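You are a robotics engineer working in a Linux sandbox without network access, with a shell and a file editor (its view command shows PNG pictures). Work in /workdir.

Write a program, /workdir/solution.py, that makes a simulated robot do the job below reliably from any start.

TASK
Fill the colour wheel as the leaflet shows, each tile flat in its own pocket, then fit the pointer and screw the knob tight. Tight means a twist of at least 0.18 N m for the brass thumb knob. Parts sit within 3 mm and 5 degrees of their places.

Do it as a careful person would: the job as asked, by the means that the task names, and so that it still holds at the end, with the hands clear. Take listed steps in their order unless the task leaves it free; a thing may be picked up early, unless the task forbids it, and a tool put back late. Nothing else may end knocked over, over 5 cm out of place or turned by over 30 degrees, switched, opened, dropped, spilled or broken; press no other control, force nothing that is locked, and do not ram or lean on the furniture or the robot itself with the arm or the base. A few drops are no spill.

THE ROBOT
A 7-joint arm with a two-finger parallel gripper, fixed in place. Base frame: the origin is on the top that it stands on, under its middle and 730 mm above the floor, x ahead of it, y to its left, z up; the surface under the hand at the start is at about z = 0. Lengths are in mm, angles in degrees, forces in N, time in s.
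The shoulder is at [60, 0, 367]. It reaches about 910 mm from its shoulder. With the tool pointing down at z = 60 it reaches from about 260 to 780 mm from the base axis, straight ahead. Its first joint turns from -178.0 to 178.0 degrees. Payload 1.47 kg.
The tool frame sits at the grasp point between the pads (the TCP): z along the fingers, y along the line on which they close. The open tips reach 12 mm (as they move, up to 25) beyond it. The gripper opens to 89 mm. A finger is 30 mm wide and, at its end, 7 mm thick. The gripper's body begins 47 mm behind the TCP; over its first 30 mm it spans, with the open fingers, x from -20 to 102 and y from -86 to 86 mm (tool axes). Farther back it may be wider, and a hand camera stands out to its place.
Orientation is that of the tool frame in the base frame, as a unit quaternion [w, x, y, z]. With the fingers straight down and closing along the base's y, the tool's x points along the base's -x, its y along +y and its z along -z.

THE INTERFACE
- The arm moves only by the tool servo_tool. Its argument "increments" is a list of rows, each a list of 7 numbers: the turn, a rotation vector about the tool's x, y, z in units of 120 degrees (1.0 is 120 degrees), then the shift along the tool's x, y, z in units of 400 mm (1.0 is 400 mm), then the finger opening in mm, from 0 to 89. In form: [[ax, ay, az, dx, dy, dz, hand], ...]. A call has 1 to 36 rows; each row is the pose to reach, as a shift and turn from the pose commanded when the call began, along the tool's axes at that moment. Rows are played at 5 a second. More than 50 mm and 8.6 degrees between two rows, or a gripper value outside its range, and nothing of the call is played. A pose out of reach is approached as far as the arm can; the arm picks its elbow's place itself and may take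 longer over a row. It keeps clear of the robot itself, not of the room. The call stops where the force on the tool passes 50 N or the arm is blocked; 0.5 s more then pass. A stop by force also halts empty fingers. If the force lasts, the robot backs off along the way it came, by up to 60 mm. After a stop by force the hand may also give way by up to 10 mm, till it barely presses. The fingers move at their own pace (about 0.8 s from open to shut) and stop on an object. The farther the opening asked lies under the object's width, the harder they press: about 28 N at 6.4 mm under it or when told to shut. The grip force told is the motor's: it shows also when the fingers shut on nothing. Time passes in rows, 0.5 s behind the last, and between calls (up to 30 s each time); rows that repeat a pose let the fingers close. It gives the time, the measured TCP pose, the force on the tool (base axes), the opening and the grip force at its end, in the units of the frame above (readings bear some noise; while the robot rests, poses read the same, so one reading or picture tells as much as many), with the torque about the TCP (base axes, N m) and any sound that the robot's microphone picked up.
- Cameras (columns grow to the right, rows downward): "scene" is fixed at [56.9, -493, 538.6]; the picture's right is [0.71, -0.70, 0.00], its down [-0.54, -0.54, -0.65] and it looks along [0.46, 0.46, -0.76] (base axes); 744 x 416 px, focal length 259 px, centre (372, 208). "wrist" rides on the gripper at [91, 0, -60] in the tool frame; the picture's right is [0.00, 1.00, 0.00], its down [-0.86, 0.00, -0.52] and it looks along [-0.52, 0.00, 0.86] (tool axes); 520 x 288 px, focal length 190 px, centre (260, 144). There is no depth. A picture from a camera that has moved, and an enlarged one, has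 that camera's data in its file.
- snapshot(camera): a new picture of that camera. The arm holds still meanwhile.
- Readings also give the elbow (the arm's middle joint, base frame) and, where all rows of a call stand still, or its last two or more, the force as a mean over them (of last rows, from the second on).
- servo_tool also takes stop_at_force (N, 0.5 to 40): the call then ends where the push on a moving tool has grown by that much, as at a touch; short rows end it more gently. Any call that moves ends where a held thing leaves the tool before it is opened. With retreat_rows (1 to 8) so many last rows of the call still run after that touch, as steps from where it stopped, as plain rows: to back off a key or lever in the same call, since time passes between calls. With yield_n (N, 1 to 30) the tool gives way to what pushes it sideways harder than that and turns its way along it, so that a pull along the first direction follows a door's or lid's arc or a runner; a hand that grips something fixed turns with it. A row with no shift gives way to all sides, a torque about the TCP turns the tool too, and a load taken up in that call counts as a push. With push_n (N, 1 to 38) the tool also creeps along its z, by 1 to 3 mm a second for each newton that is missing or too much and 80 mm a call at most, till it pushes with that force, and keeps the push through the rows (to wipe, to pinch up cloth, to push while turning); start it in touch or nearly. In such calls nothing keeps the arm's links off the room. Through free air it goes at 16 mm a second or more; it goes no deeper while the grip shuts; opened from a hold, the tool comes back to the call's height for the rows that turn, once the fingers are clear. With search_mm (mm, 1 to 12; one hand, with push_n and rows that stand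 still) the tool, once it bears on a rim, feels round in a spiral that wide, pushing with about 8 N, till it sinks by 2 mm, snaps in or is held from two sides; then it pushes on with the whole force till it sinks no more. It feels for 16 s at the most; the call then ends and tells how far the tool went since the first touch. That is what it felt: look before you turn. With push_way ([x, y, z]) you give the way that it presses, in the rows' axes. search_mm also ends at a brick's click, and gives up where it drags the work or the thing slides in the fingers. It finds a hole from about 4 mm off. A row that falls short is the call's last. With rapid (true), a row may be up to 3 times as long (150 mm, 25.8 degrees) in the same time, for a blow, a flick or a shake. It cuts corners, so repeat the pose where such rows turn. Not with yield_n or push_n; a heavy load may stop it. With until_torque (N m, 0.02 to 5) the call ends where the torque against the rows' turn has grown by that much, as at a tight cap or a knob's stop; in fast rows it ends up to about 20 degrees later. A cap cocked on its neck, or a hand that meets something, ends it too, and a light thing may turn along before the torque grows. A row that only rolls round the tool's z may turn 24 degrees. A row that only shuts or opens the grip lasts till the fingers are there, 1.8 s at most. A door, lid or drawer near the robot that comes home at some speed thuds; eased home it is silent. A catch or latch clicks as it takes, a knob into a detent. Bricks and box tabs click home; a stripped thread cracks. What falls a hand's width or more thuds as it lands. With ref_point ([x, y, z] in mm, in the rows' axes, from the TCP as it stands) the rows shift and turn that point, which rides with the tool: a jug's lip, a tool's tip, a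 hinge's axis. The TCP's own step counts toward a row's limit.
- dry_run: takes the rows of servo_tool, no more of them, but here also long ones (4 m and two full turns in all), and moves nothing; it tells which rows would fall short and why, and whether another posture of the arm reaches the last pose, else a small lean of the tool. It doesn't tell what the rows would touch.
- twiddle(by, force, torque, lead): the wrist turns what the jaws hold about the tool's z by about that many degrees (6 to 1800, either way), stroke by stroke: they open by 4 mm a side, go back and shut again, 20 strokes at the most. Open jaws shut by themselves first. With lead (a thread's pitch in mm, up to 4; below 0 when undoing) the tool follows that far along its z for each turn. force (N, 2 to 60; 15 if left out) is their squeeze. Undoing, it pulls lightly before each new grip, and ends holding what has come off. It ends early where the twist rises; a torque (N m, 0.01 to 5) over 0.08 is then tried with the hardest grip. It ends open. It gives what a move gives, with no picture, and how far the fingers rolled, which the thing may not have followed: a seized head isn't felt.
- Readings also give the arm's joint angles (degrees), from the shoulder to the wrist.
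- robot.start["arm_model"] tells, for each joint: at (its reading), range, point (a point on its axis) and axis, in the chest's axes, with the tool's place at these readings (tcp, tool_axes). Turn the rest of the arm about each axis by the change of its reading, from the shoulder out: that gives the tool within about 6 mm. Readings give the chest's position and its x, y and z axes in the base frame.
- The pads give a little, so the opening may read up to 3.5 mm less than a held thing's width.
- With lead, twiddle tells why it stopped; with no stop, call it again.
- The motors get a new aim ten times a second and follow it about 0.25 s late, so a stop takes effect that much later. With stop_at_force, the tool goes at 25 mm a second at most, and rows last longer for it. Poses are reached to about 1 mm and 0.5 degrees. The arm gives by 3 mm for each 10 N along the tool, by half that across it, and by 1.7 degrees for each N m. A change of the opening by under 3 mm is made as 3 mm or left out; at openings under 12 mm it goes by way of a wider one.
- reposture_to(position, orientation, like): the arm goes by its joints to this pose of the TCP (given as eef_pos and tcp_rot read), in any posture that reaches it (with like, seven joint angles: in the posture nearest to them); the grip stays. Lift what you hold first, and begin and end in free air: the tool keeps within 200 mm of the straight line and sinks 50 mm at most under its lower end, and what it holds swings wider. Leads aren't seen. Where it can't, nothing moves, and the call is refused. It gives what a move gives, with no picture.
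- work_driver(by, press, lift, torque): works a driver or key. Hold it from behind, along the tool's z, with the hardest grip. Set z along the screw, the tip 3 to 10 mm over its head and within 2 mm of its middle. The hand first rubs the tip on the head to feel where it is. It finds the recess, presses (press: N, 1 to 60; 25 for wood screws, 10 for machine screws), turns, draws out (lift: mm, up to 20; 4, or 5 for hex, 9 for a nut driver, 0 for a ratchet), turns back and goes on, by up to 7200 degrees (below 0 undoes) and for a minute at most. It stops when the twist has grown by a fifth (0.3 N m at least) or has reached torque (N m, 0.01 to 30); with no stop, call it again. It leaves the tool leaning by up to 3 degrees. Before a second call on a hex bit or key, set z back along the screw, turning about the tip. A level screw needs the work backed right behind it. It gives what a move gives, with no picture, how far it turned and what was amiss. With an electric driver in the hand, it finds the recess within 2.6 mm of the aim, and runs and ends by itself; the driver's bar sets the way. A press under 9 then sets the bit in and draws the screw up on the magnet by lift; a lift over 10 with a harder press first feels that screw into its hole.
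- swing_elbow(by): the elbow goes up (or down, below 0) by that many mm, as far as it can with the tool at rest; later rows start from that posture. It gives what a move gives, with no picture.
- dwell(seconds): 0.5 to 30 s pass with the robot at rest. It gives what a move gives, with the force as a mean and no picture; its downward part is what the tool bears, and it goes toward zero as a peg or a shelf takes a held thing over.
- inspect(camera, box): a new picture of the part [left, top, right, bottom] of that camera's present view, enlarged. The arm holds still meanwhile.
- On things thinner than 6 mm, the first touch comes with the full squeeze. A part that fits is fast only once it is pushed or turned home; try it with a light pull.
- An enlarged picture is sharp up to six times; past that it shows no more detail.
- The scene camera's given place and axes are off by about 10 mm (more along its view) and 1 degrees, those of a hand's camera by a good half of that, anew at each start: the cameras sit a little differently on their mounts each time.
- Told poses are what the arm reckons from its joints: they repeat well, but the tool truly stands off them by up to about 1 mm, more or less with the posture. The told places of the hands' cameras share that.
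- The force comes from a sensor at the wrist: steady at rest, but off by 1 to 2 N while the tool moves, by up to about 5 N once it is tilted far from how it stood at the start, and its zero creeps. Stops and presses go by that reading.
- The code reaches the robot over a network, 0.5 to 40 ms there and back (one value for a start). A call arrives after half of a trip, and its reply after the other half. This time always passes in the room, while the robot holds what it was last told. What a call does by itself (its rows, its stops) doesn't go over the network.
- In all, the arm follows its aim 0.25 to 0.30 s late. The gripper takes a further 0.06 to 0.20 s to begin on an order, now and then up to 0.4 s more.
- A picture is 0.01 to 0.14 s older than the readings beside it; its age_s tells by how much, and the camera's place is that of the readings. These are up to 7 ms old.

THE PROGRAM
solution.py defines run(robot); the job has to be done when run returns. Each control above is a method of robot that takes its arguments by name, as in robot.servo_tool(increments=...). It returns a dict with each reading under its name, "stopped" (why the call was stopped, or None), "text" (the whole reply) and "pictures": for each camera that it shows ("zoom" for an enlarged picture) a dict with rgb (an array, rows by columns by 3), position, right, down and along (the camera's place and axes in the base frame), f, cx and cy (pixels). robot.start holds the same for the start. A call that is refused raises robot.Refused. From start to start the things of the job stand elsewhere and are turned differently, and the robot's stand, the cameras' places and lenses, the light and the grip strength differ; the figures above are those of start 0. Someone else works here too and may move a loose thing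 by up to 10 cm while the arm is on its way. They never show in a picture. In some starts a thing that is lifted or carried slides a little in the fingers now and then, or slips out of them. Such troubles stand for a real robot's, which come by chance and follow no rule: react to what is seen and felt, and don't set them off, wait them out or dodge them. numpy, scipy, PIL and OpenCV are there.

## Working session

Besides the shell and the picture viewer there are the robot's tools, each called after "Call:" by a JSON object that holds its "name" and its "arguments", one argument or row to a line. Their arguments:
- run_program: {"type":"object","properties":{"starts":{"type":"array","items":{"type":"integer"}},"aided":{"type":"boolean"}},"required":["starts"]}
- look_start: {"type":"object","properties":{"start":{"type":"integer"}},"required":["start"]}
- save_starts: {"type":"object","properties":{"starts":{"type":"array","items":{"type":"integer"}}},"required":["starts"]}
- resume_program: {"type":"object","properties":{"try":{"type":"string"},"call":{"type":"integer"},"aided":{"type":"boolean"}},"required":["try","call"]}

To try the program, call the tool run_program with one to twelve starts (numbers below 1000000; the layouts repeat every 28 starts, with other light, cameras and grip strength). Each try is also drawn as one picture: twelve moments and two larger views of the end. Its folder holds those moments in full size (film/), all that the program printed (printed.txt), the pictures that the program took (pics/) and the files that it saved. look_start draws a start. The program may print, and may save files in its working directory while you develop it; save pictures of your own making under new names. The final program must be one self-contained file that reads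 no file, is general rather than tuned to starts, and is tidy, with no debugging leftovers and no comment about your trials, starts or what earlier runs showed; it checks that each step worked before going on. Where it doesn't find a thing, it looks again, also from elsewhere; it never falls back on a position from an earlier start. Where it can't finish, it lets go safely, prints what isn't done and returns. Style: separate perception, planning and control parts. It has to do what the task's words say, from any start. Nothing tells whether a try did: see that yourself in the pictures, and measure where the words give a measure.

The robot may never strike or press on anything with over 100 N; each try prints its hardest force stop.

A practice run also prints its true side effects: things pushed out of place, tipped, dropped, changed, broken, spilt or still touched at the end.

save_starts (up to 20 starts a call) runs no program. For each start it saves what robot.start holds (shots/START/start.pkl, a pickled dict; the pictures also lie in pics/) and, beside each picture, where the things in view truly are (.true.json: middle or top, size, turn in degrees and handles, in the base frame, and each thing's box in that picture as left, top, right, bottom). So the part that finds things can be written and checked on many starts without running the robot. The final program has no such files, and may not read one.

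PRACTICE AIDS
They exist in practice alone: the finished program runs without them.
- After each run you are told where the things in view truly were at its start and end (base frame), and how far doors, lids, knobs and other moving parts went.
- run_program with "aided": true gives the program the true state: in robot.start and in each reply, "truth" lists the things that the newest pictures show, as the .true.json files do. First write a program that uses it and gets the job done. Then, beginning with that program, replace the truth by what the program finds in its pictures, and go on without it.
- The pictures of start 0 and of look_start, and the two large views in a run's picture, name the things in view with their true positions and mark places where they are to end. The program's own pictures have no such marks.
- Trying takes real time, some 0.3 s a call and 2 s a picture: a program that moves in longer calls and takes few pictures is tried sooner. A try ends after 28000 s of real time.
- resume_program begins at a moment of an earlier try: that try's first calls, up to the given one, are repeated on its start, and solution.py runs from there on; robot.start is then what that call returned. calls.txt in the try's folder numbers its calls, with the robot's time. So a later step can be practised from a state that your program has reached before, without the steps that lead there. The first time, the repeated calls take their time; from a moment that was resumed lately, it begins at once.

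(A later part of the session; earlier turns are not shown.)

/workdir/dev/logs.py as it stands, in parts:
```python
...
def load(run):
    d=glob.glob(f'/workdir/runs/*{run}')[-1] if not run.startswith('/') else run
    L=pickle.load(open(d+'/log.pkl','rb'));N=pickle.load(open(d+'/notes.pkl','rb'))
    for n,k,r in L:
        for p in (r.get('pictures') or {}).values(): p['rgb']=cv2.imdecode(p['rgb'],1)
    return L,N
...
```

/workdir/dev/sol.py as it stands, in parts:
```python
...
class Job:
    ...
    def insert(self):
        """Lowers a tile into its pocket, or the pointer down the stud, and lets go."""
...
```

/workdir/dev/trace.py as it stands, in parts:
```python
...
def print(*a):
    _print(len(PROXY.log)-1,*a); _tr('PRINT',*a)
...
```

View /workdir/dev/a.png

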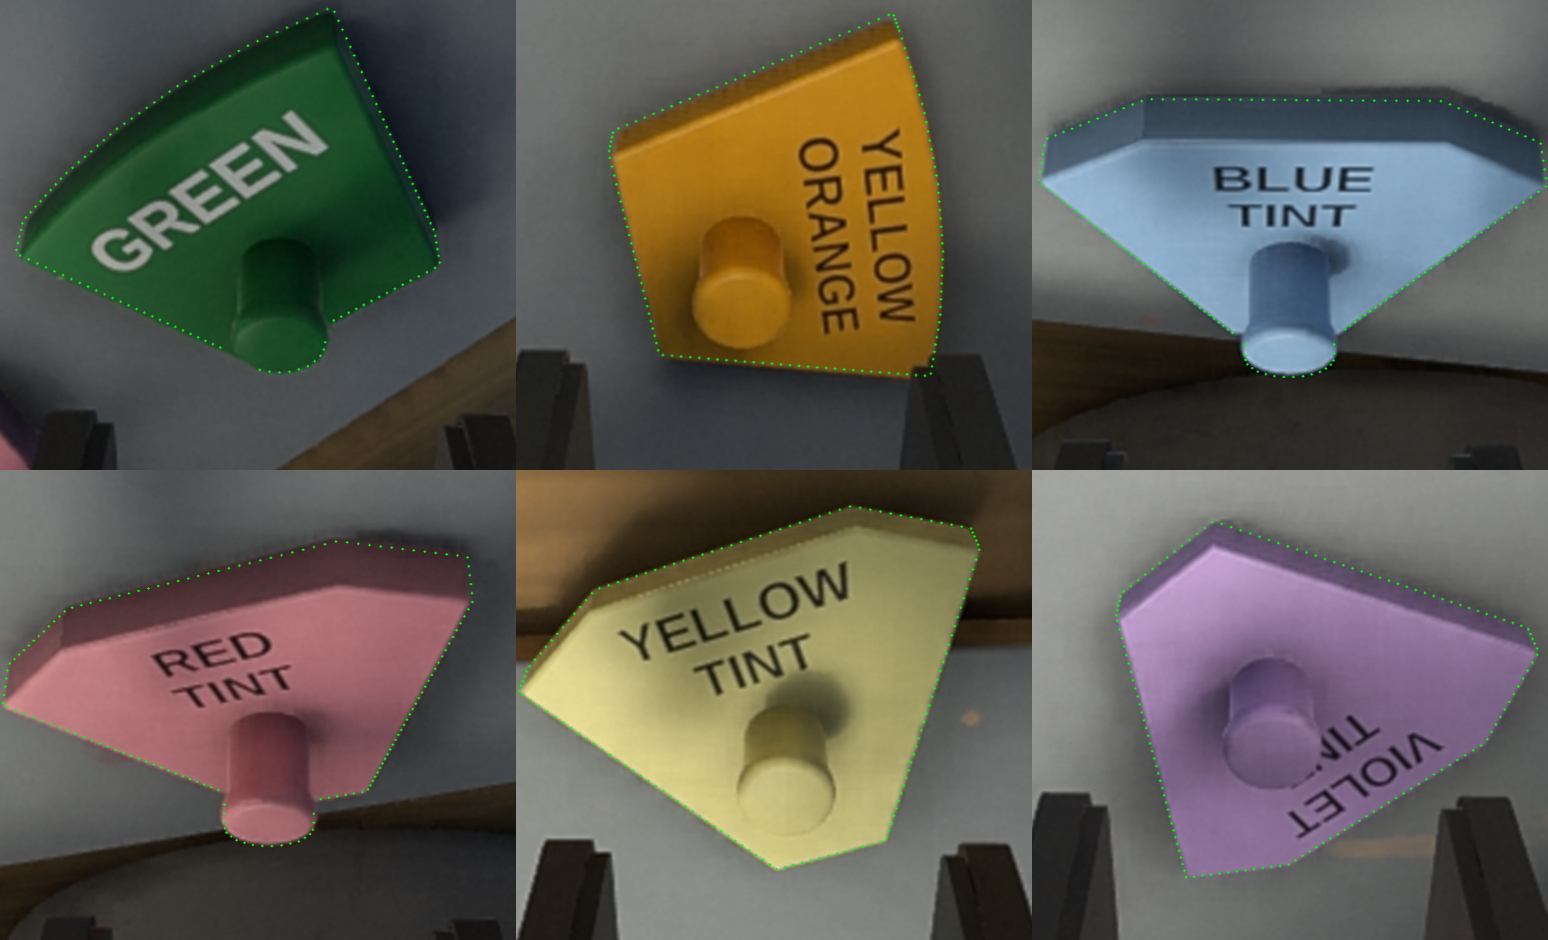

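```bash
cd /workdir && awk '$1>=361 && $1<=432' runs/015_start3/trace.txt | cut -c1-150; awk '$1>=520 && $1<=572' runs/015_start3/trace.txt | cut -c1-150; python - <<'E'
import sys;sys.path.insert(0,'/workdir/dev')
from logs import *
L,N=load('015_start3')
for i in range(361,388):
    n,k,r=L[i]
    if 'eef_pos' in r and n not in('inspect','snapshot'): print(i,n,len(k.get('increments',[])),np.round(r['eef_pos']),np.round(r['joint angles']),r['wrist_force'],(r['stopped'] or '')[:70])
E
awk '$1>=105 && $1<=130' runs/015_start0/trace.txt | cut -c1-150
```

```text
364 t732  wheel [ 0.04 -0.19  0.67  0.06 -0.09  0.22] 0.89
364 t732  seated blue green [ 0.02 -0.83  0.34 -0.76  0.14  0.  ] 1.00
366 t736 PRINT REFUSED reposture_to it found no way there; nothing moved
366 t736  straighten [-100.   -75.7  148.6   38.1   23.2   62.7   28.8]
369 t740 PRINT REFUSED reposture_to it found no way there; nothing moved
369 t740  straighten [-91.1 -67.3 146.6  67.2  47.9  32.8  83.8]
370 t740 measure blue violet 2 [393.14 723.05   5.11] yaw -83.97 tilt 15.42 0.93
370 t740  grip blue violet pitch 45.00 [ 65. 798.  45.  12.   2. -30.] STAGE
372 t746  pre [ 0.8  -0.45 -0.12 -0.03 -0.   -0.15] 0.76
377 t758 PRINT could not look round: a move ended early: fell short
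377 t758 PRINT setback: the blue violet met something on its way down
380 t766 PRINT could not look round: a move ended early: fell short
380 t766 PRINT setback: the blue violet met something on its way down
386 t776 PRINT could not look round: a move ended early: fell short
388 t782  straighten [ 65.8   4.8   3.  136.5  -0.2  26.5  -0.4]
393 t787 measure blue violet 2 [250.26 523.43  11.96] yaw -83.17 tilt 0.26 0.98
393 t787  grip blue violet pitch 0.00 [ 70. 557.  48. 107.   0.  -0.] [ 61. 348.  70. -14.  -0.   0.]
395 t793  pre [ 0.11  0.51 -0.02  0.03  0.04  0.12] 0.98
399 t803  held 1 [-0.31  0.59 -0.12 -0.05  0.01  0.26] 0.91
399 t803  wheel [-0.23  0.07  0.3  -0.07 -0.04 -0.16] 0.92
402 t805  held 1 [ 0.05 -0.67 -0.07  0.11 -0.02 -0.39] 0.90
402 t805  wheel [ 0.08  0.06  0.54 -0.03 -0.05  0.19] 0.79
403 t806  lined [-0.15 -0.48  8.61  0.03  0.09 -0.16] 13.70
404 t807  over seat [ 0.36 -0.16  4.22  0.03  0.09 -0.16] [ 0.   0.3 -0.4]
405 t824  over seat [-1.26  1.73 -2.59 -0.29 -0.39  0.61] [-0.9  4.9  6.6]
407 t827 PRINT setback: a move ended early: fell short
414 t836 measure blue violet 2 [226.91 305.52  35.42] yaw 148.38 tilt 5.51 0.80
414 t836  grip blue violet pitch 0.00 [ 61. 346.  71.  -3.   4.  -4.] [ 61. 348.  70.  -4.  -0.   0.]
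416 t839  pre [-0.25  0.78 -0.21 -0.11  0.29 -0.18] 0.92
420 t846  held 1 [-0.59  0.8  -0.07  0.14  0.   -1.06] 0.73
420 t846  held 4 [ 0.02  2.45 -3.65 -0.93 -0.01 -0.92] 0.97
420 t846  wheel [ 0.4   0.05  0.44 -0.07 -0.05  0.2 ] 0.85
423 t848  held 1 [ 0.16 -0.7   0.02 -0.05 -0.   -0.93] 0.89
423 t848  wheel [ 0.03 -0.28  0.53  0.03 -0.05  0.  ] 0.78
424 t850  lined [ 0.03 -0.15  9.37  0.2   0.12  0.15] 13.70
425 t851  over seat [0.36 1.32 0.17 0.25 0.22 0.15] [ 0.1  0.4 -0.2]
425 t851  over seat [0.36 1.32 0.17 0.25 0.22 0.15] [ 0.1  0.4 -0.2]
429 t854  wheel [ 0.27  0.14  0.42  0.06 -0.06  0.15] 0.87
429 t854  seated blue violet [ 0.22 -1.53  0.11 -3.66  1.09  0.3 ] 0.78
429 t854 PRINT setback: the blue violet does not sit right
521 t1025  wheel [-1.68  0.39  0.79  0.02  0.03  0.06] 0.78
521 t1025  seated red tint [ 0.37  0.53  1.46 -2.56  0.77  0.44] 0.99
525 t1033 measure yellow tint 2 [475.01 -24.29  13.84] yaw 17.06 tilt 1.48 0.98
525 t1033  grip yellow tint pitch 0.00 [ -3. 416.  50.   0.  -0.  -0.] [ 41. 386.  70. -63.  -0.   0.]
527 t1036  pre [ 0.29 -0.19  0.56  0.13  0.15 -0.39] 1.00
531 t1044  held 1 [-2.8   1.39  0.02  0.07  0.18  1.81] 0.68
531 t1044  held 4 [-6.48  1.82 -1.34  4.88 13.59 -0.46] 0.96
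531 t1044  wheel [-0.35  0.19  0.38 -0.13 -0.03  0.03] 0.87
534 t1047  held 1 [ 1.31 -0.44  0.54  0.04  0.12  0.39] 0.91
534 t1047  wheel [-0.53 -0.29  0.45 -0.13 -0.15  0.07] 0.85
535 t1048  lined [ 0.84  0.03  9.03 -0.02  0.22 -0.17] 13.70
536 t1049  over seat [ 0.31 -0.76  2.74 -0.13  0.12 -0.4 ] [-1.2 -1.2  0.4]
537 t1066  over seat [-2.33 -2.35 -0.76  0.18 -0.04 -0.24] [-2.2  1.1  6. ]
541 t1070  wheel [-3.   -1.32  0.79 -0.17  0.    0.17] 0.86
541 t1070  seated yellow tint [ 1.02 -0.41  2.25  0.87  1.25 -0.49] 0.89
541 t1070 PRINT setback: the yellow tint does not sit right
544 t1074  straighten [ 48.2 -17.9   3.1 158.9 -15.9  32.6  80. ]
553 t1087 measure yellow tint 2 [347.95 252.44  35.88] yaw -1.42 tilt 2.91 0.81
553 t1087  grip yellow tint pitch 0.00 [ 41. 383.  72. -23.  -0.   0.] [ 41. 382.  70. -23.  -0.   0.]
555 t1091  pre [-0.42 -0.06  0.09  0.01 -0.19  0.15] 0.71
559 t1097  held 1 [-0.44 -0.6   0.03  0.06 -0.16 -1.26] 0.97
559 t1097  wheel [ 0.22 -0.49  0.49 -0.04 -0.08  0.11] 0.88
562 t1099  held 1 [ 1.37  0.3   0.    0.05 -0.12  1.23] 0.81
562 t1099  wheel [-0.09  0.29  0.55 -0.01 -0.21 -0.22] 0.80
563 t1100  lined [ 0.44 -0.01  9.1  -0.02  0.01 -0.01] 13.70
564 t1102  over seat [ 1.12 -0.25  5.8  -0.11 -0.12 -0.01] [-0.1  0.1  0. ]
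565 t1119  over seat [-2.81  2.44 -3.19  0.09  0.04 -0.71] [-0.3  1.5  4. ]
569 t1123  wheel [-4.31  2.46  0.44 -0.03 -0.25  0.26] 0.80
569 t1123  seated yellow tint [ 1.28  0.65  1.7  -0.76  0.95  0.43] 1.00
569 t1123 PRINT setback: the yellow tint does not sit right
361 servo_tool 3 [313. 350.  68.] [-86. -31. 145. 134.  42.  26.  27.] [-0.2, 0.5, -0.4] 
362 servo_tool 2 [313. 349.  90.] [-83. -28. 140. 135.  38.  29.  30.] [-0.6, 0.6, -0.5] 
363 servo_tool 2 [313. 349. 120.] [-77. -23. 134. 136.  32.  32.  34.] [-0.6, 0.5, -0.2] 
365 servo_tool 15 [356. 690. 120.] [-100.  -76.  149.   38.   23.   63.   29.] [-0.6, 0.1, 0.0] 
368 servo_tool 15 [353. 702. 102.] [-91. -67. 147.  67.  48.  33.  84.] [-0.3, -0.2, -0.4] 
371 servo_tool 24 [384. 707.  80.] [-100.  -69.  158.   65.   48.   23.  -41.] [-0.5, 0.2, -0.5] 
373 servo_tool 10 [391. 725.  45.] [-102.  -80.  156.   51.   47.   26.  -36.] [-0.5, -0.1, 0.1] 
374 servo_tool 3 [391. 725.  46.] [-102.  -80.  156.   51.   47.   26.  -36.] [-0.2, 0.7, 0.5] 
375 servo_tool 15 [247. 529.  91.] [ -69.  -42.  144.  120.  157.   21. -134.] [-0.5, -0.5, -0.3] 
376 servo_tool 12 [247. 530.  69.] [ -70.  -45.  144.  119.  159.   24. -134.] [0.0, -0.2, -0.7] stopped in row 7: the force on the tool changed by as much as was aske
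377 servo_tool 12 [246. 520. 173.] [-93. -23. 174. 124.  90.  -4. -80.] [-0.8, -1.0, -1.2] 
378 servo_tool 6 [248. 511.  94.] [ -67.  -40.  141.  124.  157.   24. -135.] [-0.3, -0.4, -0.4] 
379 servo_tool 13 [247. 511.  68.] [ -69.  -44.  143.  123.  160.   26. -136.] [-0.1, -0.2, -0.5] stopped in row 9: the force on the tool changed by as much as was aske
380 servo_tool 12 [247. 503. 179.] [-93. -20. 172. 127.  96.  -4. -86.] [0.0, 1.1, 0.3] 
381 servo_tool 6 [248. 507.  89.] [ -69.  -39.  143.  124.  158.   23. -136.] [-0.4, -0.7, -0.6] 
382 servo_tool 12 [247. 509.  66.] [ -69.  -44.  144.  123.  161.   26. -137.] [-0.2, -0.6, -0.4] stopped in row 8: the arm was blocked; the commanded pose is now the m
383 servo_tool 3 [247. 509.  66.] [ -69.  -44.  144.  123.  161.   26. -137.] [-0.2, -0.6, -0.2] 
384 servo_tool 2 [241. 494.  82.] [ -66.  -40.  141.  127.  161.   26. -138.] [0.1, -0.4, -0.9] 
385 servo_tool 2 [234. 474. 102.] [ -63.  -34.  138.  132.  161.   25. -140.] [-0.1, 0.0, -0.5] 
386 servo_tool 10 [239. 478. 166.] [-94. -18. 174. 133.  81.  -4. -71.] [-0.4, -0.2, -0.2] 
387 servo_tool 6 [232. 445. 210.] [-58.  -8. 127. 136.  13.  27. -10.] [0.0, 0.3, -0.7] 
105 t200  wheel [ 0.12  0.26  0.07 -0.01  0.03  0.  ] 0.89
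105 t200  seated red [ 0.41 -0.17  0.79 -0.51 -0.72  0.24] 0.98
109 t207 measure yellow 2 [486.03 234.58  12.32] yaw -147.57 tilt 1.19 0.94
109 t207  grip yellow pitch 0.00 [ 29. 486.  48.  -6.  -0.   0.] [-18. 265.  70.  54.  -0.  -0.]
111 t211  pre [0.4  0.67 0.07 0.06 0.07 0.32] 1.00
115 t219  held 1 [-0.39 -0.84 -0.14  0.11  0.58  0.85] 0.97
115 t219  wheel [-0.84 -0.45  0.01 -0.04 -0.02 -0.08] 0.98
118 t222  held 1 [-1.08 -0.36 -0.11 -0.17 -0.93 -0.68] 0.89
118 t222  wheel [ 0.16  0.23  0.35 -0.07 -0.01  0.05] 0.91
119 t223  lined [ 0.36 -0.4   9.09 -0.03  0.07 -0.01] 13.70
120 t224  over seat [-0.5  -0.52  4.19 -0.03  0.07 -0.01] [ 0.2 -0.1 -0.3]
121 t239  over seat [ 1.13 -9.22 -3.12 -0.04  0.07 -0.48] [-0.4  2.1  8.9]
125 t243  wheel [ 2.35 -4.25  0.26 -0.12 -0.03  0.95] 0.57
125 t243  seated yellow [ 0.4  -4.75 -0.32 -0.57 -0.42 -2.48] 0.87
125 t243 PRINT setback: the yellow does not sit right
130 t250  straighten [ -30.6   -7.    -1.6  160.7   11.2   36.6 -109.5]
```

```bash
cd /workdir && ls dev dev/src && wc -l dev/src/* && cat dev/src/00_head* dev/src/10_geometry* dev/src/20_kit*
```

```text
dev:
a.png
b.png
build.py
cols.pkl
ed.py
ef.py
fake.py
g1.py
g2.py
g3.py
g4.py
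g5.py
g6.py
g7.py
g8.py
kin0.py
knobs.pkl
leaf.png
logs.py
logshim.py
m0.png
m12.png
m18.png
m24.png
m6.png
mont.py
mos.py
mt.py
rect.py
sol.py
src
survey_job.py
t1.py
t10.py
t11.py
t12.py
t13.py
t14.py
t15.py
t16.py
t17.py
t2.py
t3.py
t4.py
t5.py
t6.py
t7.py
t8.py
t9.py
trace.py
x1.pkl
x2.pkl
x3.pkl
xlib.py

dev/src:
00_head.py
10_geometry.py
20_kit.py
30_perception.py
32_wheel.py
34_parts.py
36_close.py
40_planning.py
45_site.py
50_control.py
60_job.py
   21 dev/src/00_head.py
  111 dev/src/10_geometry.py
  139 dev/src/20_kit.py
  176 dev/src/30_perception.py
  151 dev/src/32_wheel.py
  190 dev/src/34_parts.py
   83 dev/src/36_close.py
  329 dev/src/40_planning.py
   56 dev/src/45_site.py
  101 dev/src/50_control.py
  350 dev/src/60_job.py
 1707 total
"""Fill the colour wheel as its leaflet shows, fit the pointer and screw the knob tight.

The file has six parts: geometry helpers, the shapes of the kit and of the hand, perception,
planning, control, and the job that ties them together. Lengths are in mm, angles in degrees,
forces in N. A pose is a 4 x 4 matrix, given in the base frame unless its name says otherwise.
"""

import copy
import itertools
from dataclasses import dataclass, replace

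import cv2
import numpy as np
from scipy.optimize import linear_sum_assignment
from scipy.spatial.transform import Rotation


class Setback(Exception):
    """A step did not work out; the job looks again and repeats it."""


# ======================================================================================
# Geometry
# ======================================================================================

UP = np.array([0.0, 0.0, 1.0])
inv = np.linalg.inv
norm = np.linalg.norm


def pose(rotation=np.eye(3), position=(0, 0, 0)):
    matrix = np.eye(4)
    matrix[:3, :3], matrix[:3, 3] = rotation, position
    return matrix


def shift(x=0.0, y=0.0, z=0.0):
    return pose(position=(x, y, z))


def turn(x=0.0, y=0.0, z=0.0):
    """The rotation by the rotation vector (x, y, z)."""
    return pose(cv2.Rodrigues(np.radians([x, y, z]))[0])


def nudge(step):
    """The pose made of a shift, step[:3], and a rotation vector, step[3:]."""
    return shift(*step[:3]) @ turn(*step[3:6])


def difference(start, end):
    """The step for which start @ nudge(step) is end."""
    relative = inv(start) @ end
    return np.r_[relative[:3, 3], Rotation.from_matrix(relative[:3, :3]).as_rotvec(degrees=True)]


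def apart(first, second):
    """The distance and the angle between two poses."""
    step = difference(first, second)
    return norm(step[:3]), norm(step[3:])


def apply(matrix, points):
    return np.asarray(points) @ matrix[:3, :3].T + matrix[:3, 3]


def unit(vectors):
    return vectors / np.maximum(norm(vectors, axis=-1, keepdims=True), 1e-9)


def wrap(angle):
    return (angle + 180.0) % 360.0 - 180.0


def bearing(vector):
    return np.degrees(np.arctan2(vector[1], vector[0]))


def angle_between(first, second):
    return np.degrees(np.arccos(np.clip(np.sum(unit(first) * unit(second), axis=-1), -1, 1)))


def tilt_of(matrix):
    return angle_between(matrix[:3, 2], UP)


def laid_flat(matrix, height):
    """The level pose at this height that has the same place and heading."""
    return shift(*matrix[:2, 3], height) @ turn(z=bearing(matrix[:, 0]))


def ring(radius, z=0.0, count=24, first=0.0, last=None):
    """Points on a circle round the z axis, or on its arc from the bearing first to last."""
    end = first + 360.0 if last is None else last
    angles = np.radians(np.linspace(first, end, count, endpoint=last is not None))
    return np.c_[radius * np.cos(angles), radius * np.sin(angles), np.full(count, float(z))]


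def box_corners(xs, ys, zs):
    return np.array(list(itertools.product(xs, ys, zs)), float)


def sample_edges(starts, ends, spacing):
    """Evenly spaced points on straight edges, and the direction of the edge at each."""
    lengths = norm(ends - starts, axis=1)
    reached = np.cumsum(lengths)
    places = np.arange(spacing / 2, reached[-1], spacing)
    index = np.searchsorted(reached, places)
    directions = unit(ends - starts)[index]
    return ends[index] - directions * (reached[index] - places)[:, None], directions


def sample_outline(corners, spacing):
    return sample_edges(corners, np.roll(corners, -1, axis=0), spacing)


def solve(residuals, start, spread, tolerance, rounds=6):
    """Robust Gauss-Newton fit of parameters that are expected within spread of zero."""
    values, spread = np.array(start, float), np.asarray(spread, float)
    for _ in range(rounds):
        errors = residuals(values)
        slopes = np.array([(residuals(values + 0.01 * axis) - errors) / 0.01
                           for axis in np.eye(len(values))])
        weights = 1 / (tolerance ** 2 + errors ** 2) / max(1.0, len(errors) / 40)
        step = np.linalg.solve((slopes * weights) @ slopes.T + np.diag(spread ** -2),
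                               -(slopes * weights) @ errors - values / spread ** 2)
        values += step
        if np.abs(step).max() < 0.01:
            break
    return values


# ======================================================================================
# Shapes of the kit and of the hand
# ======================================================================================

MAT_TOP = 12.0
MAT_SIZE = (880.0, 350.0)
LEAFLET_SIZE, LEAFLET_LEAN, LEAFLET_FOOT = (420.0, 297.0), 60.0, 7.0

# The wheel's frame lies under its middle, with x towards the yellow dot.
WHEEL_RADIUS, RIM_INSIDE = 135.0, 127.0
POCKET_FLOOR, WALL_TOP, HALF_WALL = 22.0, 28.0, 1.2
RING_APOTHEM, HUB_APOTHEM, DOT_CIRCLE = 76.6, 19.6, 101.0
PILLAR_RADIUS, PILLAR_TOP, STUD_RADIUS, STUD_TOP = 8.0, 53.0, 3.0, 77.0

# A tile's frame lies under its peg, with x pointing away from the wheel's middle.
TILE_PLAY, TILE_THICKNESS, PEG_RADIUS, PEG_TOP = 1.0, 8.0, 7.0, 25.0
HUE_PEG_CIRCLE, TINT_PEG_CIRCLE = 95.5, 45.0

# The frames of the pointer and the knob lie under their bores.
HUB_RADIUS, HUB_HEIGHT, BLADE_LENGTH, BLADE_THICKNESS = 12.0, 12.0, 100.0, 4.0
KNOB_RADIUS, KNOB_HEIGHT, STEM_RADIUS, STEM_HEIGHT = 13.8, 20.0, 7.3, 6.0

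# The hues run clockwise from the yellow dot; each tint lies inside its hue.
HUES = ("yellow", "yellow orange", "orange", "red orange", "red", "red violet",
        "violet", "blue violet", "blue", "blue green", "green", "yellow green")
# The tiles in the leaflet's order, with their colours in light that shows the mat as grey 120.
TILE_COLOURS = {
    "blue": (66, 94, 165), "red": (161, 51, 51), "yellow": (214, 195, 42),
    "green": (45, 94, 53), "violet": (103, 52, 126), "orange": (210, 113, 49),
    "red violet": (138, 43, 89), "red orange": (182, 73, 50), "yellow orange": (172, 121, 30),
    "yellow green": (95, 127, 34), "blue green": (35, 104, 107), "blue violet": (69, 65, 110),
    "blue tint": (125, 148, 180), "red tint": (162, 109, 117), "yellow tint": (189, 176, 120),
    "green tint": (115, 158, 122), "violet tint": (152, 125, 172), "orange tint": (183, 144, 105),
}
PARTS = (*TILE_COLOURS, "pointer", "knob")


def is_tint(name):
    return name.endswith(" tint")


def pocket_turn(name):
    return turn(z=-30.0 * HUES.index(name.removesuffix(" tint")))


def pocket_outline(name, inset=0.0):
    """The corners of a pocket that lies on the wheel's x axis, anticlockwise, drawn in by inset."""
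    gap = HALF_WALL + inset

    def on_wall(x, wall_bearing):
        angle = np.radians(wall_bearing)
        return x, x * np.tan(angle) - gap / np.cos(angle), 0.0

    if is_tint(name):
        outer = RING_APOTHEM - gap
        half = np.array([(outer, outer * np.tan(np.radians(15)), 0.0),
                         apply(turn(z=30), (outer, -gap, 0.0)), on_wall(HUB_APOTHEM + inset, 30)])
    else:
        outer = RIM_INSIDE - inset
        span = 15 - np.degrees(np.arcsin(gap / outer))
        half = np.vstack([ring(outer, 0, 3, span / 5, span), on_wall(RING_APOTHEM + gap, 15)])
    return np.vstack([half[::-1] * (1, -1, 1), half])


def peg_circle(name):
    return TINT_PEG_CIRCLE if is_tint(name) else HUE_PEG_CIRCLE


def seat_of(name):
    """Where a part belongs, in the wheel's frame."""
    if name == "pointer":
        return shift(z=PILLAR_TOP) @ turn(z=90)
    if name == "knob":
        return shift(z=PILLAR_TOP + HUB_HEIGHT)
    return pocket_turn(name) @ shift(peg_circle(name), 0, POCKET_FLOOR)


@dataclass
class Handle:
    """Where the pads pinch a part, and how far above its seat it meets its pocket or the stud."""
    height: float
    width: float
    finger_room: float
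    entry: float


def handle_of(name):
    if name == "pointer":
        return Handle(HUB_HEIGHT / 2, 2 * HUB_RADIUS, 7.0, STUD_TOP - PILLAR_TOP)
    if name == "knob":
        return Handle(13.0, 2 * KNOB_RADIUS, 8.0, STUD_TOP - PILLAR_TOP - HUB_HEIGHT)
    return Handle(21.0, 2 * PEG_RADIUS, 10.0, WALL_TOP - POCKET_FLOOR)


def prism(outline, bottom, top):
    return np.vstack([outline + (0, 0, bottom), outline + (0, 0, top)])


def convex_pieces(name):
    """The corners of the convex pieces that make up a part, in its own frame."""
    if name == "pointer":
        half = np.array([(HUB_RADIUS, 6.5, 0), (90, 1.0, 0), (BLADE_LENGTH - 2, 0.3, 0)])
        blade = np.vstack([half * (x, y, 1) for x in (-1, 1) for y in (-1, 1)])
        return [prism(blade, 0, BLADE_THICKNESS), prism(ring(HUB_RADIUS), 0.3, HUB_HEIGHT - 0.3)]
    if name == "knob":
        head = [prism(ring(KNOB_RADIUS), STEM_HEIGHT + 1.5, KNOB_HEIGHT - 1.2),
                prism(ring(KNOB_RADIUS - 1.4), STEM_HEIGHT, KNOB_HEIGHT)]
        return [np.vstack(head), prism(ring(STEM_RADIUS), 0, STEM_HEIGHT)]
    plate = pocket_outline(name, TILE_PLAY) - (peg_circle(name), 0, 0)
    return [prism(plate, 0.3, TILE_THICKNESS - 0.3),
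            prism(ring(PEG_RADIUS - 0.3, count=16), TILE_THICKNESS, PEG_TOP - 0.5)]


def finger_tip(opening):
    """How far the finger tips reach beyond the TCP; they swing on 55 mm links."""
    return 25.0 - 0.88 * (55.0 - np.sqrt(55.0 ** 2 - (opening / 2 - 7.0) ** 2))


def finger_boxes(opening):
    """Boxes in the tool frame that enclose what the hand camera sees of the fingers."""
    inner, tip = opening / 2, finger_tip(opening)
    parts = (((-16, 16), (inner - 1.0, inner + 8.5), (tip - 16, tip + 1.5)),
             ((-16, 16), (inner - 1.0, inner + 14.5), (tip - 50, tip - 12)),
             ((-20, 20), (inner + 2.0, inner + 24.0), (tip - 60, tip - 33)),
             ((-20, 20), (inner + 2.0, inner + 45.0), (tip - 70, tip - 50)))
    return [box_corners(*part) * (1, side, 1) for part in parts for side in (-1, 1)]


def hand_spheres(opening):
    """Spheres (x, y, z, radius) in the tool frame that stand for the hand and its camera."""
    inner, tip = opening / 2, finger_tip(opening)
    half = [(x, inner + 3.5, tip - 3.5, 3.5) for x in (-12, 0, 12)]
    half += [(x, inner + 7, tip - back, 8) for x in (-8, 8) for back in (20, 33)]
    half += [(0, inner + 14, tip - 45, 19), (0, inner + 28, tip - 68, 20),
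             (0, 25, -75, 32), (0, 22, -115, 40), (90, 12, -62, 18)]
    middle = [(55, 0, -66, 22), (-35, 0, -108, 30), (0, 0, -160, 50)]
    return np.vstack([half, np.array(half) * (1, -1, 1, 1), middle])
```

```bash
cd /workdir && cat dev/src/50_control* dev/src/45_site*
```

```text
# ======================================================================================
# Control
# ======================================================================================

class Hand:
    """Moves the tool, works the fingers and takes pictures."""

    def __init__(self, robot, arm):
        self.robot, self.arm = robot, arm
        self.read(robot.start)
        self.aim, self.asked_opening = self.tool, self.opening
        self.told_mount = inv(self.tool) @ camera_pose(robot.start["pictures"]["wrist"])
        self.mount_error = np.eye(4)

    @property
    def mount(self):
        return self.told_mount @ self.mount_error

    def read(self, reply):
        rotation = Rotation.from_quat(np.roll(reply["tcp_rot"], -1))
        self.tool = pose(rotation.as_matrix(), reply["eef_pos"])
        self.opening, self.joints = reply["opening"], np.array(reply["joint angles"])
        self.force, self.torque = np.array(reply["wrist_force"]), np.array(reply["wrist_torque"])
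        return reply

    def rows(self, poses):
        steps = [difference(self.aim, target) for target in poses]
        return [[*(step[3:] / 120).tolist(), *(step[:3] / 400).tolist(), float(self.asked_opening)]
                for step in steps]

    def play(self, poses, **options):
        """Plays the poses as rows, in as many calls as needed; returns why it stopped, if it did."""
        while poses:
            near = itertools.takewhile(lambda target: apart(self.aim, target)[1] < 160, poses[:36])
            count = len(list(near))
            reply = self.read(self.robot.servo_tool(increments=self.rows(poses[:count]), **options))
            self.aim, poses = poses[count - 1], poses[count:]
            distance, angle = apart(self.aim, self.tool)
            if reply["stopped"] or distance > 4 or angle > 2.5:
                self.aim = self.tool
                return reply["stopped"] or "fell short"
        self.aim = self.aim @ nudge(0.25 * difference(self.aim, self.tool))
        return None

    def follow(self, poses, opening=None):
        """Moves through free air and comes to rest."""
        self.asked_opening = self.asked_opening if opening is None else opening
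        stopped = self.play(poses + poses[-1:])
        if stopped:
            raise Setback(f"a move ended early: {stopped}")

    def move(self, goal, opening=None):
        self.follow(steps_between(self.aim, goal), opening)

    def feel(self, goal, force=5.0):
        """Moves slowly towards the goal; returns whether something was touched on the way."""
        return self.play(steps_between(self.aim, goal, longest=4.0), stop_at_force=force) is not None

    def set_opening(self, opening):
        self.asked_opening = opening
        self.play([self.aim] * 3)

    def hunt(self, force, width):
        """Bears down and feels round for the hole."""
        self.read(self.robot.servo_tool(increments=self.rows([self.aim] * 3), push_n=force, search_mm=width,
                                        push_way=(-self.aim[2, :3]).tolist()))
        self.aim = self.tool

    def straighten(self, goal=None):
        """Brings the arm into its plain elbow-up posture, with the tool at goal or where it is."""
        goal = self.tool if goal is None else goal
        joints = self.arm.inverse(goal[None])[0][0]
        try:
            reply = self.read(self.robot.reposture_to(
                position=goal[:3, 3].tolist(), like=joints.tolist(),
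                orientation=np.roll(Rotation.from_matrix(goal[:3, :3]).as_quat(), 1).tolist()))
        except self.robot.Refused:
            return
        self.aim = self.tool if reply["stopped"] else goal

    def look(self, target=None, height=None):
        """A view from the hand camera, enlarged to show this many mm about the target if given."""
        if target is None:
            picture = self.robot.snapshot(camera="wrist")["pictures"]["wrist"]
        else:
            lens = self.robot.start["pictures"]["wrist"]
            size = np.array(lens["rgb"].shape[1::-1])
            local = apply(inv(self.tool @ self.mount), target)
            middle = lens["f"] * local[:2] / local[2] + (lens["cx"], lens["cy"])
            half = size / 2 * np.clip(lens["f"] * height / local[2] / size[1], 1 / 6, 1)
            middle = np.clip(middle, half, size - half)
            box = np.round(np.r_[middle - half, middle + half]).astype(int).tolist()
            picture = self.robot.inspect(camera="wrist", box=box)["pictures"]["zoom"]
        told = camera_pose(picture)
        return View(picture, told @ self.mount_error, told @ inv(self.told_mount), self.opening)

    def look_from_scene(self):
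        picture = self.robot.snapshot(camera="scene")["pictures"]["scene"]
        return View(picture, camera_pose(picture))


class Site:
    """What is known of the things on the table, and the solids that they put in the way."""

    def __init__(self, wheel, mat):
        self.wheel, self.mat = wheel, mat
        self.leaflet = self.palette = None
        self.fitted, self.sightings, self.pointer_rests = [], [], []

    def unfitted(self):
        return [name for name in PARTS if name not in self.fitted]

    def loose(self):
        return assign_parts(self.unfitted(), self.sightings)

    def solids(self, without=None):
        solids = [TABLE, *ROBOT_STAND, *wheel_solids(self.wheel), *mat_solids(self.mat),
                  leaflet_solid(self.leaflet, self.mat), *self.pointer_rests]
        for name in self.fitted:
            solids += part_solids(name, self.wheel @ seat_of(name))
        for name, sighting in self.loose().items():
            if name != without:
                placed = shift(*sighting.blob.place[:2], MAT_TOP) @ turn(z=bearing(sighting.pose[:, 0]))
                solids += part_solids(name, placed, doubt=6.0)
        return solids

    def is_open_to(self, view, place):
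        """Whether a loose part could lie at this place and be seen there from above."""
        x, y, _ = apply(inv(self.mat), place)
        sight = view.eye - place
        line = place + sight * np.linspace(0, 0.8, 40)[:, None]
        return (abs(x) < MAT_SIZE[0] / 2 + 200 and abs(y + 50) < MAT_SIZE[1] / 2 + 200
                and angle_between(sight, UP) < 58 and sight_room(place, unit(sight)[None])[0] > 0
                and leaflet_solid(self.leaflet, self.mat).distance(line).min() > -5)

    def accepts(self, name, blob):
        """Whether a patch can be this loose part, and is not what is already in the wheel."""
        taken = [*self.fitted, "yellow"] if name == "knob" else self.fitted
        seats = [apply(self.wheel @ seat_of(other), (5, 0, TILE_THICKNESS)) for other in taken
                 if other in TILE_COLOURS and name != "pointer"]
        middle = blob.view.project(blob.place)
        return self.is_open_to(blob.view, blob.place) and all(
            norm(blob.view.back_project(middle, seat[2]) - seat) > 20 for seat in seats)

    def note(self, view):
        """Replaces what was known of the patch of table that a view shows well by what it shows now."""
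        def shown(place):
            around = view.project(place + ring(45.0, count=8))
            return view.shows(around[None]).all() and self.is_open_to(view, place)

        self.sightings = [sighting for sighting in self.sightings if not shown(sighting.blob.place)]
        self.sightings += sight_parts(self.unfitted(), view, self.palette, self.accepts)

    def forget(self, place):
        self.sightings = [sighting for sighting in self.sightings if norm(sighting.blob.place - place) > 30]
```

```bash
cd /workdir && cat dev/src/60_job*
```

```text
# ======================================================================================
# The job
# ======================================================================================

ATTEMPTS = 8
# Places to look at, in the mat's frame: along its middle, along its near side, and beyond.
SURVEY = [(-420, 0), (-140, 0), (140, 0), (420, 0)]
WIDER_SURVEY = [(250, -200), (0, -190), (-250, -200), (-500, -150), (-380, 170), (380, 170), (500, -150)]


@dataclass
class Load:
    """The part in the hand, its pose in the tool frame, and its seat in the wheel's frame."""
    name: str
    held: np.ndarray
    seat: np.ndarray = None


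class Job:
    def __init__(self, robot):
        self.arm = Arm(robot.start)
        self.hand, self.planner = Hand(robot, self.arm), Planner(self.arm)
        self.site = self.load = None
        self.tried_grips = []

    # ---- Getting about and looking

    def spheres(self, opening=None):
        spheres = hand_spheres(opening or max(self.hand.opening, 14.0))
        if self.load is None:
            return spheres
        corners = apply(self.load.held, np.vstack(convex_pieces(self.load.name)))
        return np.vstack([spheres, np.c_[corners, np.ones(len(corners))]])

    def travel(self, goal, opening=None, without=None):
        solids = self.site.solids(without or (self.load and self.load.name))
        self.hand.follow(self.planner.route(self.hand.aim, goal, self.spheres(opening), solids), opening)

    def look_at(self, target, distance, height=None, slant=0.0, others=(), twist=None):
        """Takes the hand camera to where it shows the target, and a picture this many mm high."""
        opening = None if self.load else (89.0 if height is None else 60.0)
        twist = self.arm.to_polar(self.hand.aim[None])[0, 3] if twist is None else twist
        goal = self.planner.viewpoint(self.hand.mount, target, distance, slant, others, twist,
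                                      self.spheres(opening), self.site.solids())
        self.travel(goal, opening)
        if abs(self.hand.joints[2]) > 30:
            self.hand.straighten(goal)
        return self.hand.look(None if height is None else target, height)

    def on_mat(self, x, y):
        return apply(self.site.mat, (x, y, 0))

    # ---- The survey

    def take_bearings(self):
        """Finds the wheel and the mat from afar, and raises the arm into its working posture."""
        scene = self.hand.look_from_scene()
        polar = self.arm.to_polar(self.hand.tool[None])
        polar[0, 1:3] = 360, 340
        self.hand.move(pose(self.hand.tool[:3, :3], self.arm.from_polar(polar)[0, :3, 3]), 89.0)
        polar[0, 3] = np.copysign(90, polar[0, 3])
        self.hand.straighten(self.arm.from_polar(polar)[0])
        for look in (lambda: scene, self.hand.look_from_scene, self.hand.look):
            view = look()
            wheel = find_wheel(view)
            if wheel is not None:
                self.site = Site(laid_flat(wheel, MAT_TOP), find_mat([view], wheel))
                return
        raise Setback("the wheel is not in sight")

    def calibrate(self):
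        """Views the wheel from several poses to learn how the hand camera sits; returns the views."""
        site, views, guesses = self.site, [], []
        self.hand.mount_error = np.eye(4)
        side = np.copysign(1, self.arm.to_polar(self.hand.aim[None])[0, 3])
        for offset, distance, twist in ((0, 300, 90), (50, 200, 45), (0, 260, 0), (-50, 200, -45), (0, 300, -90)):
            target = apply(site.wheel, (0, 0, WALL_TOP)) + offset * site.mat[:3, 0]
            view = self.look_at(target, distance, twist=side * twist)
            wheel = find_wheel(view)
            if wheel is not None:
                views, guesses, site.wheel = views + [view], guesses + [wheel], laid_flat(wheel, MAT_TOP)
        if len(views) < 4:
            raise Setback("the wheel showed in too few views")
        mount_error, wheel, shares = calibrate_mount(views, guesses)
        if min(shares) < 0.7:
            raise Setback("the views of the wheel disagree")
        self.hand.mount_error, site.wheel = mount_error, wheel
        for view in views:
            view.camera = view.camera @ mount_error
        return views

    def survey(self):
        if self.site is None:
            self.take_bearings()
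        site, views = self.site, self.calibrate()
        site.mat = find_mat(views, site.wheel)
        site.leaflet, site.palette = find_leaflet(views, site.mat), Palette(views, site.mat)
        for view in views[::2]:
            site.note(view)
        for x, y in SURVEY:
            site.note(self.look_at(self.on_mat(x, y), 380))
        for x, y in WIDER_SURVEY:
            loose = site.loose()
            if len(loose) == len(PARTS) and max(sighting.doubt for sighting in loose.values()) < 3.5:
                break
            self.glance(self.on_mat(x, y))

    def glance(self, target, slant=0.0):
        """Notes what lies round the target, if the camera can be brought there."""
        try:
            self.site.note(self.look_at(target, 300, slant=slant))
        except Setback as setback:
            print(f"could not look round: {setback}")

    # ---- Finding things again

    def relocate_wheel(self):
        site = self.site
        last = apply(site.wheel, (0, 0, WALL_TOP))
        for target, slant in ((last, 0), (last, 25), (self.on_mat(-120, 0), 0), (self.on_mat(120, 0), 0)):
            view = self.clear_of_parts(self.look_at(target, 330, slant=slant))
            wheel = find_wheel(view, site.fitted)
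            if wheel is not None:
                site.wheel, _ = refine_wheel(view, laid_flat(wheel, MAT_TOP), site.fitted, (6, 4, 2))
                return
        raise Setback("the wheel is not in sight")

    def clear_of_parts(self, view):
        """The view without the held part and the fitted pointer, which hide walls of the wheel."""
        if self.load:
            view = view.without(convex_pieces(self.load.name), view.tool @ self.load.held)
        if "pointer" in self.site.fitted:
            view = view.without(convex_pieces("pointer"), self.site.wheel @ seat_of("pointer"))
        return view

    def track_wheel(self, view, reaches):
        """The wheel's pose as this close view has it, or None if it is not where it was."""
        wheel, share = refine_wheel(self.clear_of_parts(view), self.site.wheel, self.site.fitted,
                                    reaches, (5, 5, 1, 0.2, 0.2, 3))
        if share < 0.55:
            return None
        self.site.wheel = laid_flat(wheel, MAT_TOP)
        return wheel

    def find(self, name):
        """A close sighting of a loose part: where it was last seen, near there, or anywhere."""
        site = self.site
        further = [self.hand.tool[:3, 3] * (1, 1, 0)] + [self.on_mat(*spot) for spot in SURVEY + WIDER_SURVEY]
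        while True:
            known = site.loose().get(name)
            if known is not None:
                view = self.look_at(known.blob.place, 190, height=150)
                site.forget(known.blob.place)
                site.note(view)
                seen = site.loose().get(name)
                if seen is not None and seen.blob.view is view:
                    return seen
                further.insert(0, known.blob.place)
            if not further or len(further) > 15:
                raise Setback(f"the {name} is not in sight")
            self.glance(further.pop(0))

    def measure(self, name):
        """The pose of a loose part, from views on several sides."""
        blobs = [self.find(name).blob]
        place = blobs[0].place
        for slant in (45, 45, 45) if name == "knob" else (35,):
            view = self.look_at(place, 170, 240 if name == "pointer" else 130, slant,
                                [blob.view.eye - place for blob in blobs])
            near = [blob for _, blob in find_blobs([name], view, self.site.palette)
                    if norm(blob.place - place) < 40]
            blobs += sorted(near, key=lambda blob: norm(blob.place - place))[:1]
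        if len(blobs) < 2:
            raise Setback(f"the {name} did not show from the side")
        part, share = measure_part(name, blobs, self.site.palette)
        if share < 0.6:
            raise Setback(f"the outline of the {name} is unclear")
        return laid_flat(part, part[2, 3]) if tilt_of(part) < (6 if name == "knob" else 3) else part

    # ---- Picking up and setting down

    def pick(self, name):
        site, hand, handle = self.site, self.hand, handle_of(name)
        part = self.measure(name)
        spins = {"pointer": (0, 180), "knob": range(0, 360, 45) if tilt_of(part) < 1 else ()}.get(name, (0,))
        seats = [site.wheel @ seat_of(name) @ turn(z=spin) for spin in spins]
        grip, seat = self.planner.choose_grip(name, part, seats, site.solids(name), self.tried_grips)
        self.tried_grips.append(part @ grip)
        self.travel(part @ grip @ shift(z=-BACK_OFF), handle.width + 2 * FINGER_GAP, without=name)
        view = hand.look(apply(part, (0, 0, handle.height / 2)), 160 if name == "pointer" else 110)
        part, share = refine_lying(name, [view], site.palette, part, (3, 3, 0.3, 0.3, 0.3, 4))
        if share < 0.55:
            raise Setback(f"the {name} is no longer where it was")
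        if hand.feel(part @ grip):
            raise Setback(f"the fingers met something on their way to the {name}")
        hand.set_opening(0.0)
        pinch = (0, 0, handle.height)
        offset = apply(inv(hand.tool) @ part, pinch) - apply(inv(grip), pinch)
        self.load = Load(name, shift(*offset * (1, 0, 1)) @ inv(grip), None if seat is None else inv(site.wheel) @ seat)
        if not self.still_holds():
            raise Setback(f"the fingers shut to {hand.opening} mm on the {name}")
        site.forget(site.loose()[name].blob.place)
        if name == "pointer" and not site.pointer_rests:
            site.pointer_rests = [block(laid_flat(part, MAT_TOP), (-70, 70), (-15, 15), (0, 8))]

    def still_holds(self):
        return abs(self.hand.opening - handle_of(self.load.name).width + 0.5) < 3

    def check_load(self, view):
        """Measures how the load sits in the fingers, which may have changed on the way."""
        load, palette = self.load, self.site.palette
        held, share = refine_held(load.name, view, palette, load.held)
        if share < 0.8:
            slid, slid_share = refine_held(load.name, view, palette, load.held, looseness=4)
            if slid_share > share + 0.05:
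                held, share = slid, slid_share
        if share < 0.5:
            load.seat = None
            raise Setback(f"it is unclear how the {load.name} sits in the fingers")
        load.held = held

    def let_go(self):
        """Opens the fingers a little and draws the hand back along them."""
        width, self.load = self.hand.opening, None
        self.hand.set_opening(max(width, 14.0) + FINGER_GAP)
        self.hand.move(self.hand.aim @ shift(z=-22))
        self.hand.move(self.hand.aim @ shift(z=-30), 60.0)

    def set_down(self):
        """Stands the load on a free patch of the mat."""
        site, hand, load = self.site, self.hand, self.load
        rest = self.planner.choose_rest(load.name, load.held, hand.tool[:3, 3], site.mat, site.solids(load.name))
        self.travel(shift(z=BACK_OFF) @ rest @ inv(load.held))
        hand.feel(shift(z=-8) @ rest @ inv(load.held), force=3.0)
        if (hand.tool @ load.held)[2, 3] > MAT_TOP + 15:
            self.glance(rest[:3, 3])
            raise Setback(f"the {load.name} met something on its way down")
        self.let_go()
        self.glance(rest[:3, 3])

    # ---- Fitting

    def tool_at_seat(self, wheel, height):
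        return wheel @ shift(z=height) @ self.load.seat @ inv(self.load.held)

    def line_up(self):
        """Brings the load close over its seat by sight; returns the wheel's pose as seen from there."""
        site, hand, load = self.site, self.hand, self.load
        high, low = CRUISE_HEIGHT + 2 - MAT_TOP - load.seat[2, 3], handle_of(load.name).entry + 4
        for _ in range(3):
            self.travel(self.tool_at_seat(site.wheel, max(high, low + 10)))
            view = hand.look(apply(hand.tool @ load.held, (0, 0, -10)), 190)
            self.check_load(view)
            wheel = self.track_wheel(view, (8, 5, 3, 1.5))
            if wheel is not None:
                hand.move(self.tool_at_seat(wheel, max(high, low + 10)))
                hand.move(self.tool_at_seat(wheel, low))
                view = hand.look(apply(hand.tool @ load.held, (0, 0, 0)), 150)
                self.check_load(view)
                wheel = self.track_wheel(view, (4, 2, 1.2))
            if wheel is not None:
                hand.move(self.tool_at_seat(wheel, low - 1))
                return wheel
            self.relocate_wheel()
        raise Setback("the wheel does not stay in place")

    def height_over_seat(self, wheel):
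        return (inv(wheel @ self.load.seat) @ self.hand.tool @ self.load.held)[2, 3]

    def insert(self):
        """Lowers a tile into its pocket, or the pointer down the stud, and lets go."""
        hand, name = self.hand, self.load.name
        wheel = self.line_up()
        hand.feel(self.tool_at_seat(wheel, -3))
        if self.height_over_seat(wheel) > 2:
            hand.hunt(10.0, 3.0)
        if self.height_over_seat(wheel) > 2:
            raise Setback(f"the {name} stops {self.height_over_seat(wheel):.1f} mm above its seat")
        self.let_go()

    def screw_on(self):
        raise Setback("todo")

    def check_seated(self, name):
        site = self.site
        view = self.hand.look(apply(site.wheel @ seat_of(name), (0, 0, 8)), 240 if name == "pointer" else 150)
        site.fitted.append(name)
        wheel = self.track_wheel(view, (4, 2, 1.2))
        site.fitted.pop()
        if wheel is None:
            raise Setback("the wheel has moved")
        part, share = refine_seated(name, view, site.palette, wheel @ seat_of(name))
        distance, angle = apart(wheel @ seat_of(name), part)
        if share < 0.6 or distance > 2.2 or angle > 3.5:
            raise Setback(f"the {name} does not sit right")

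    def fit(self, name):
        for _ in range(3):
            if self.load is None:
                self.pick(name)
            if self.load.seat is not None:
                break
            self.set_down()
        else:
            raise Setback(f"no grip on the {name} serves to fit it")
        if name == "knob":
            self.screw_on()
        else:
            self.insert()
        self.check_seated(name)
        self.site.fitted.append(name)
        self.tried_grips = []

    # ---- The whole

    def recover(self):
        """Gets the hand free after a setback."""
        if self.load is not None and not self.still_holds():
            self.let_go()
        elif self.hand.tool[2, 3] < CRUISE_HEIGHT + 20:
            self.hand.move(shift(z=15) @ self.hand.aim if self.load else self.hand.aim @ shift(z=-25))

    def persist(self, step, *arguments):
        for attempt in range(ATTEMPTS):
            try:
                if attempt:
                    self.recover()
                return step(*arguments)
            except Setback as setback:
                print(f"setback: {setback}")
        raise Setback("too many setbacks")

    def stand_clear(self):
        if self.load is not None:
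            self.set_down()
        if self.site is not None:
            self.look_at(self.site.wheel[:3, 3], 330)


def run(robot):
    job = Job(robot)
    try:
        job.persist(job.survey)
        for name in PARTS:
            job.persist(job.fit, name)
    except Setback as setback:
        print(f"giving up: {setback}")
    job.persist(job.stand_clear)
    undone = job.site.unfitted() if job.site else PARTS
    print(f"not done: {', '.join(undone)}" if undone else "done: the wheel is full, the pointer on, the knob tight")
```

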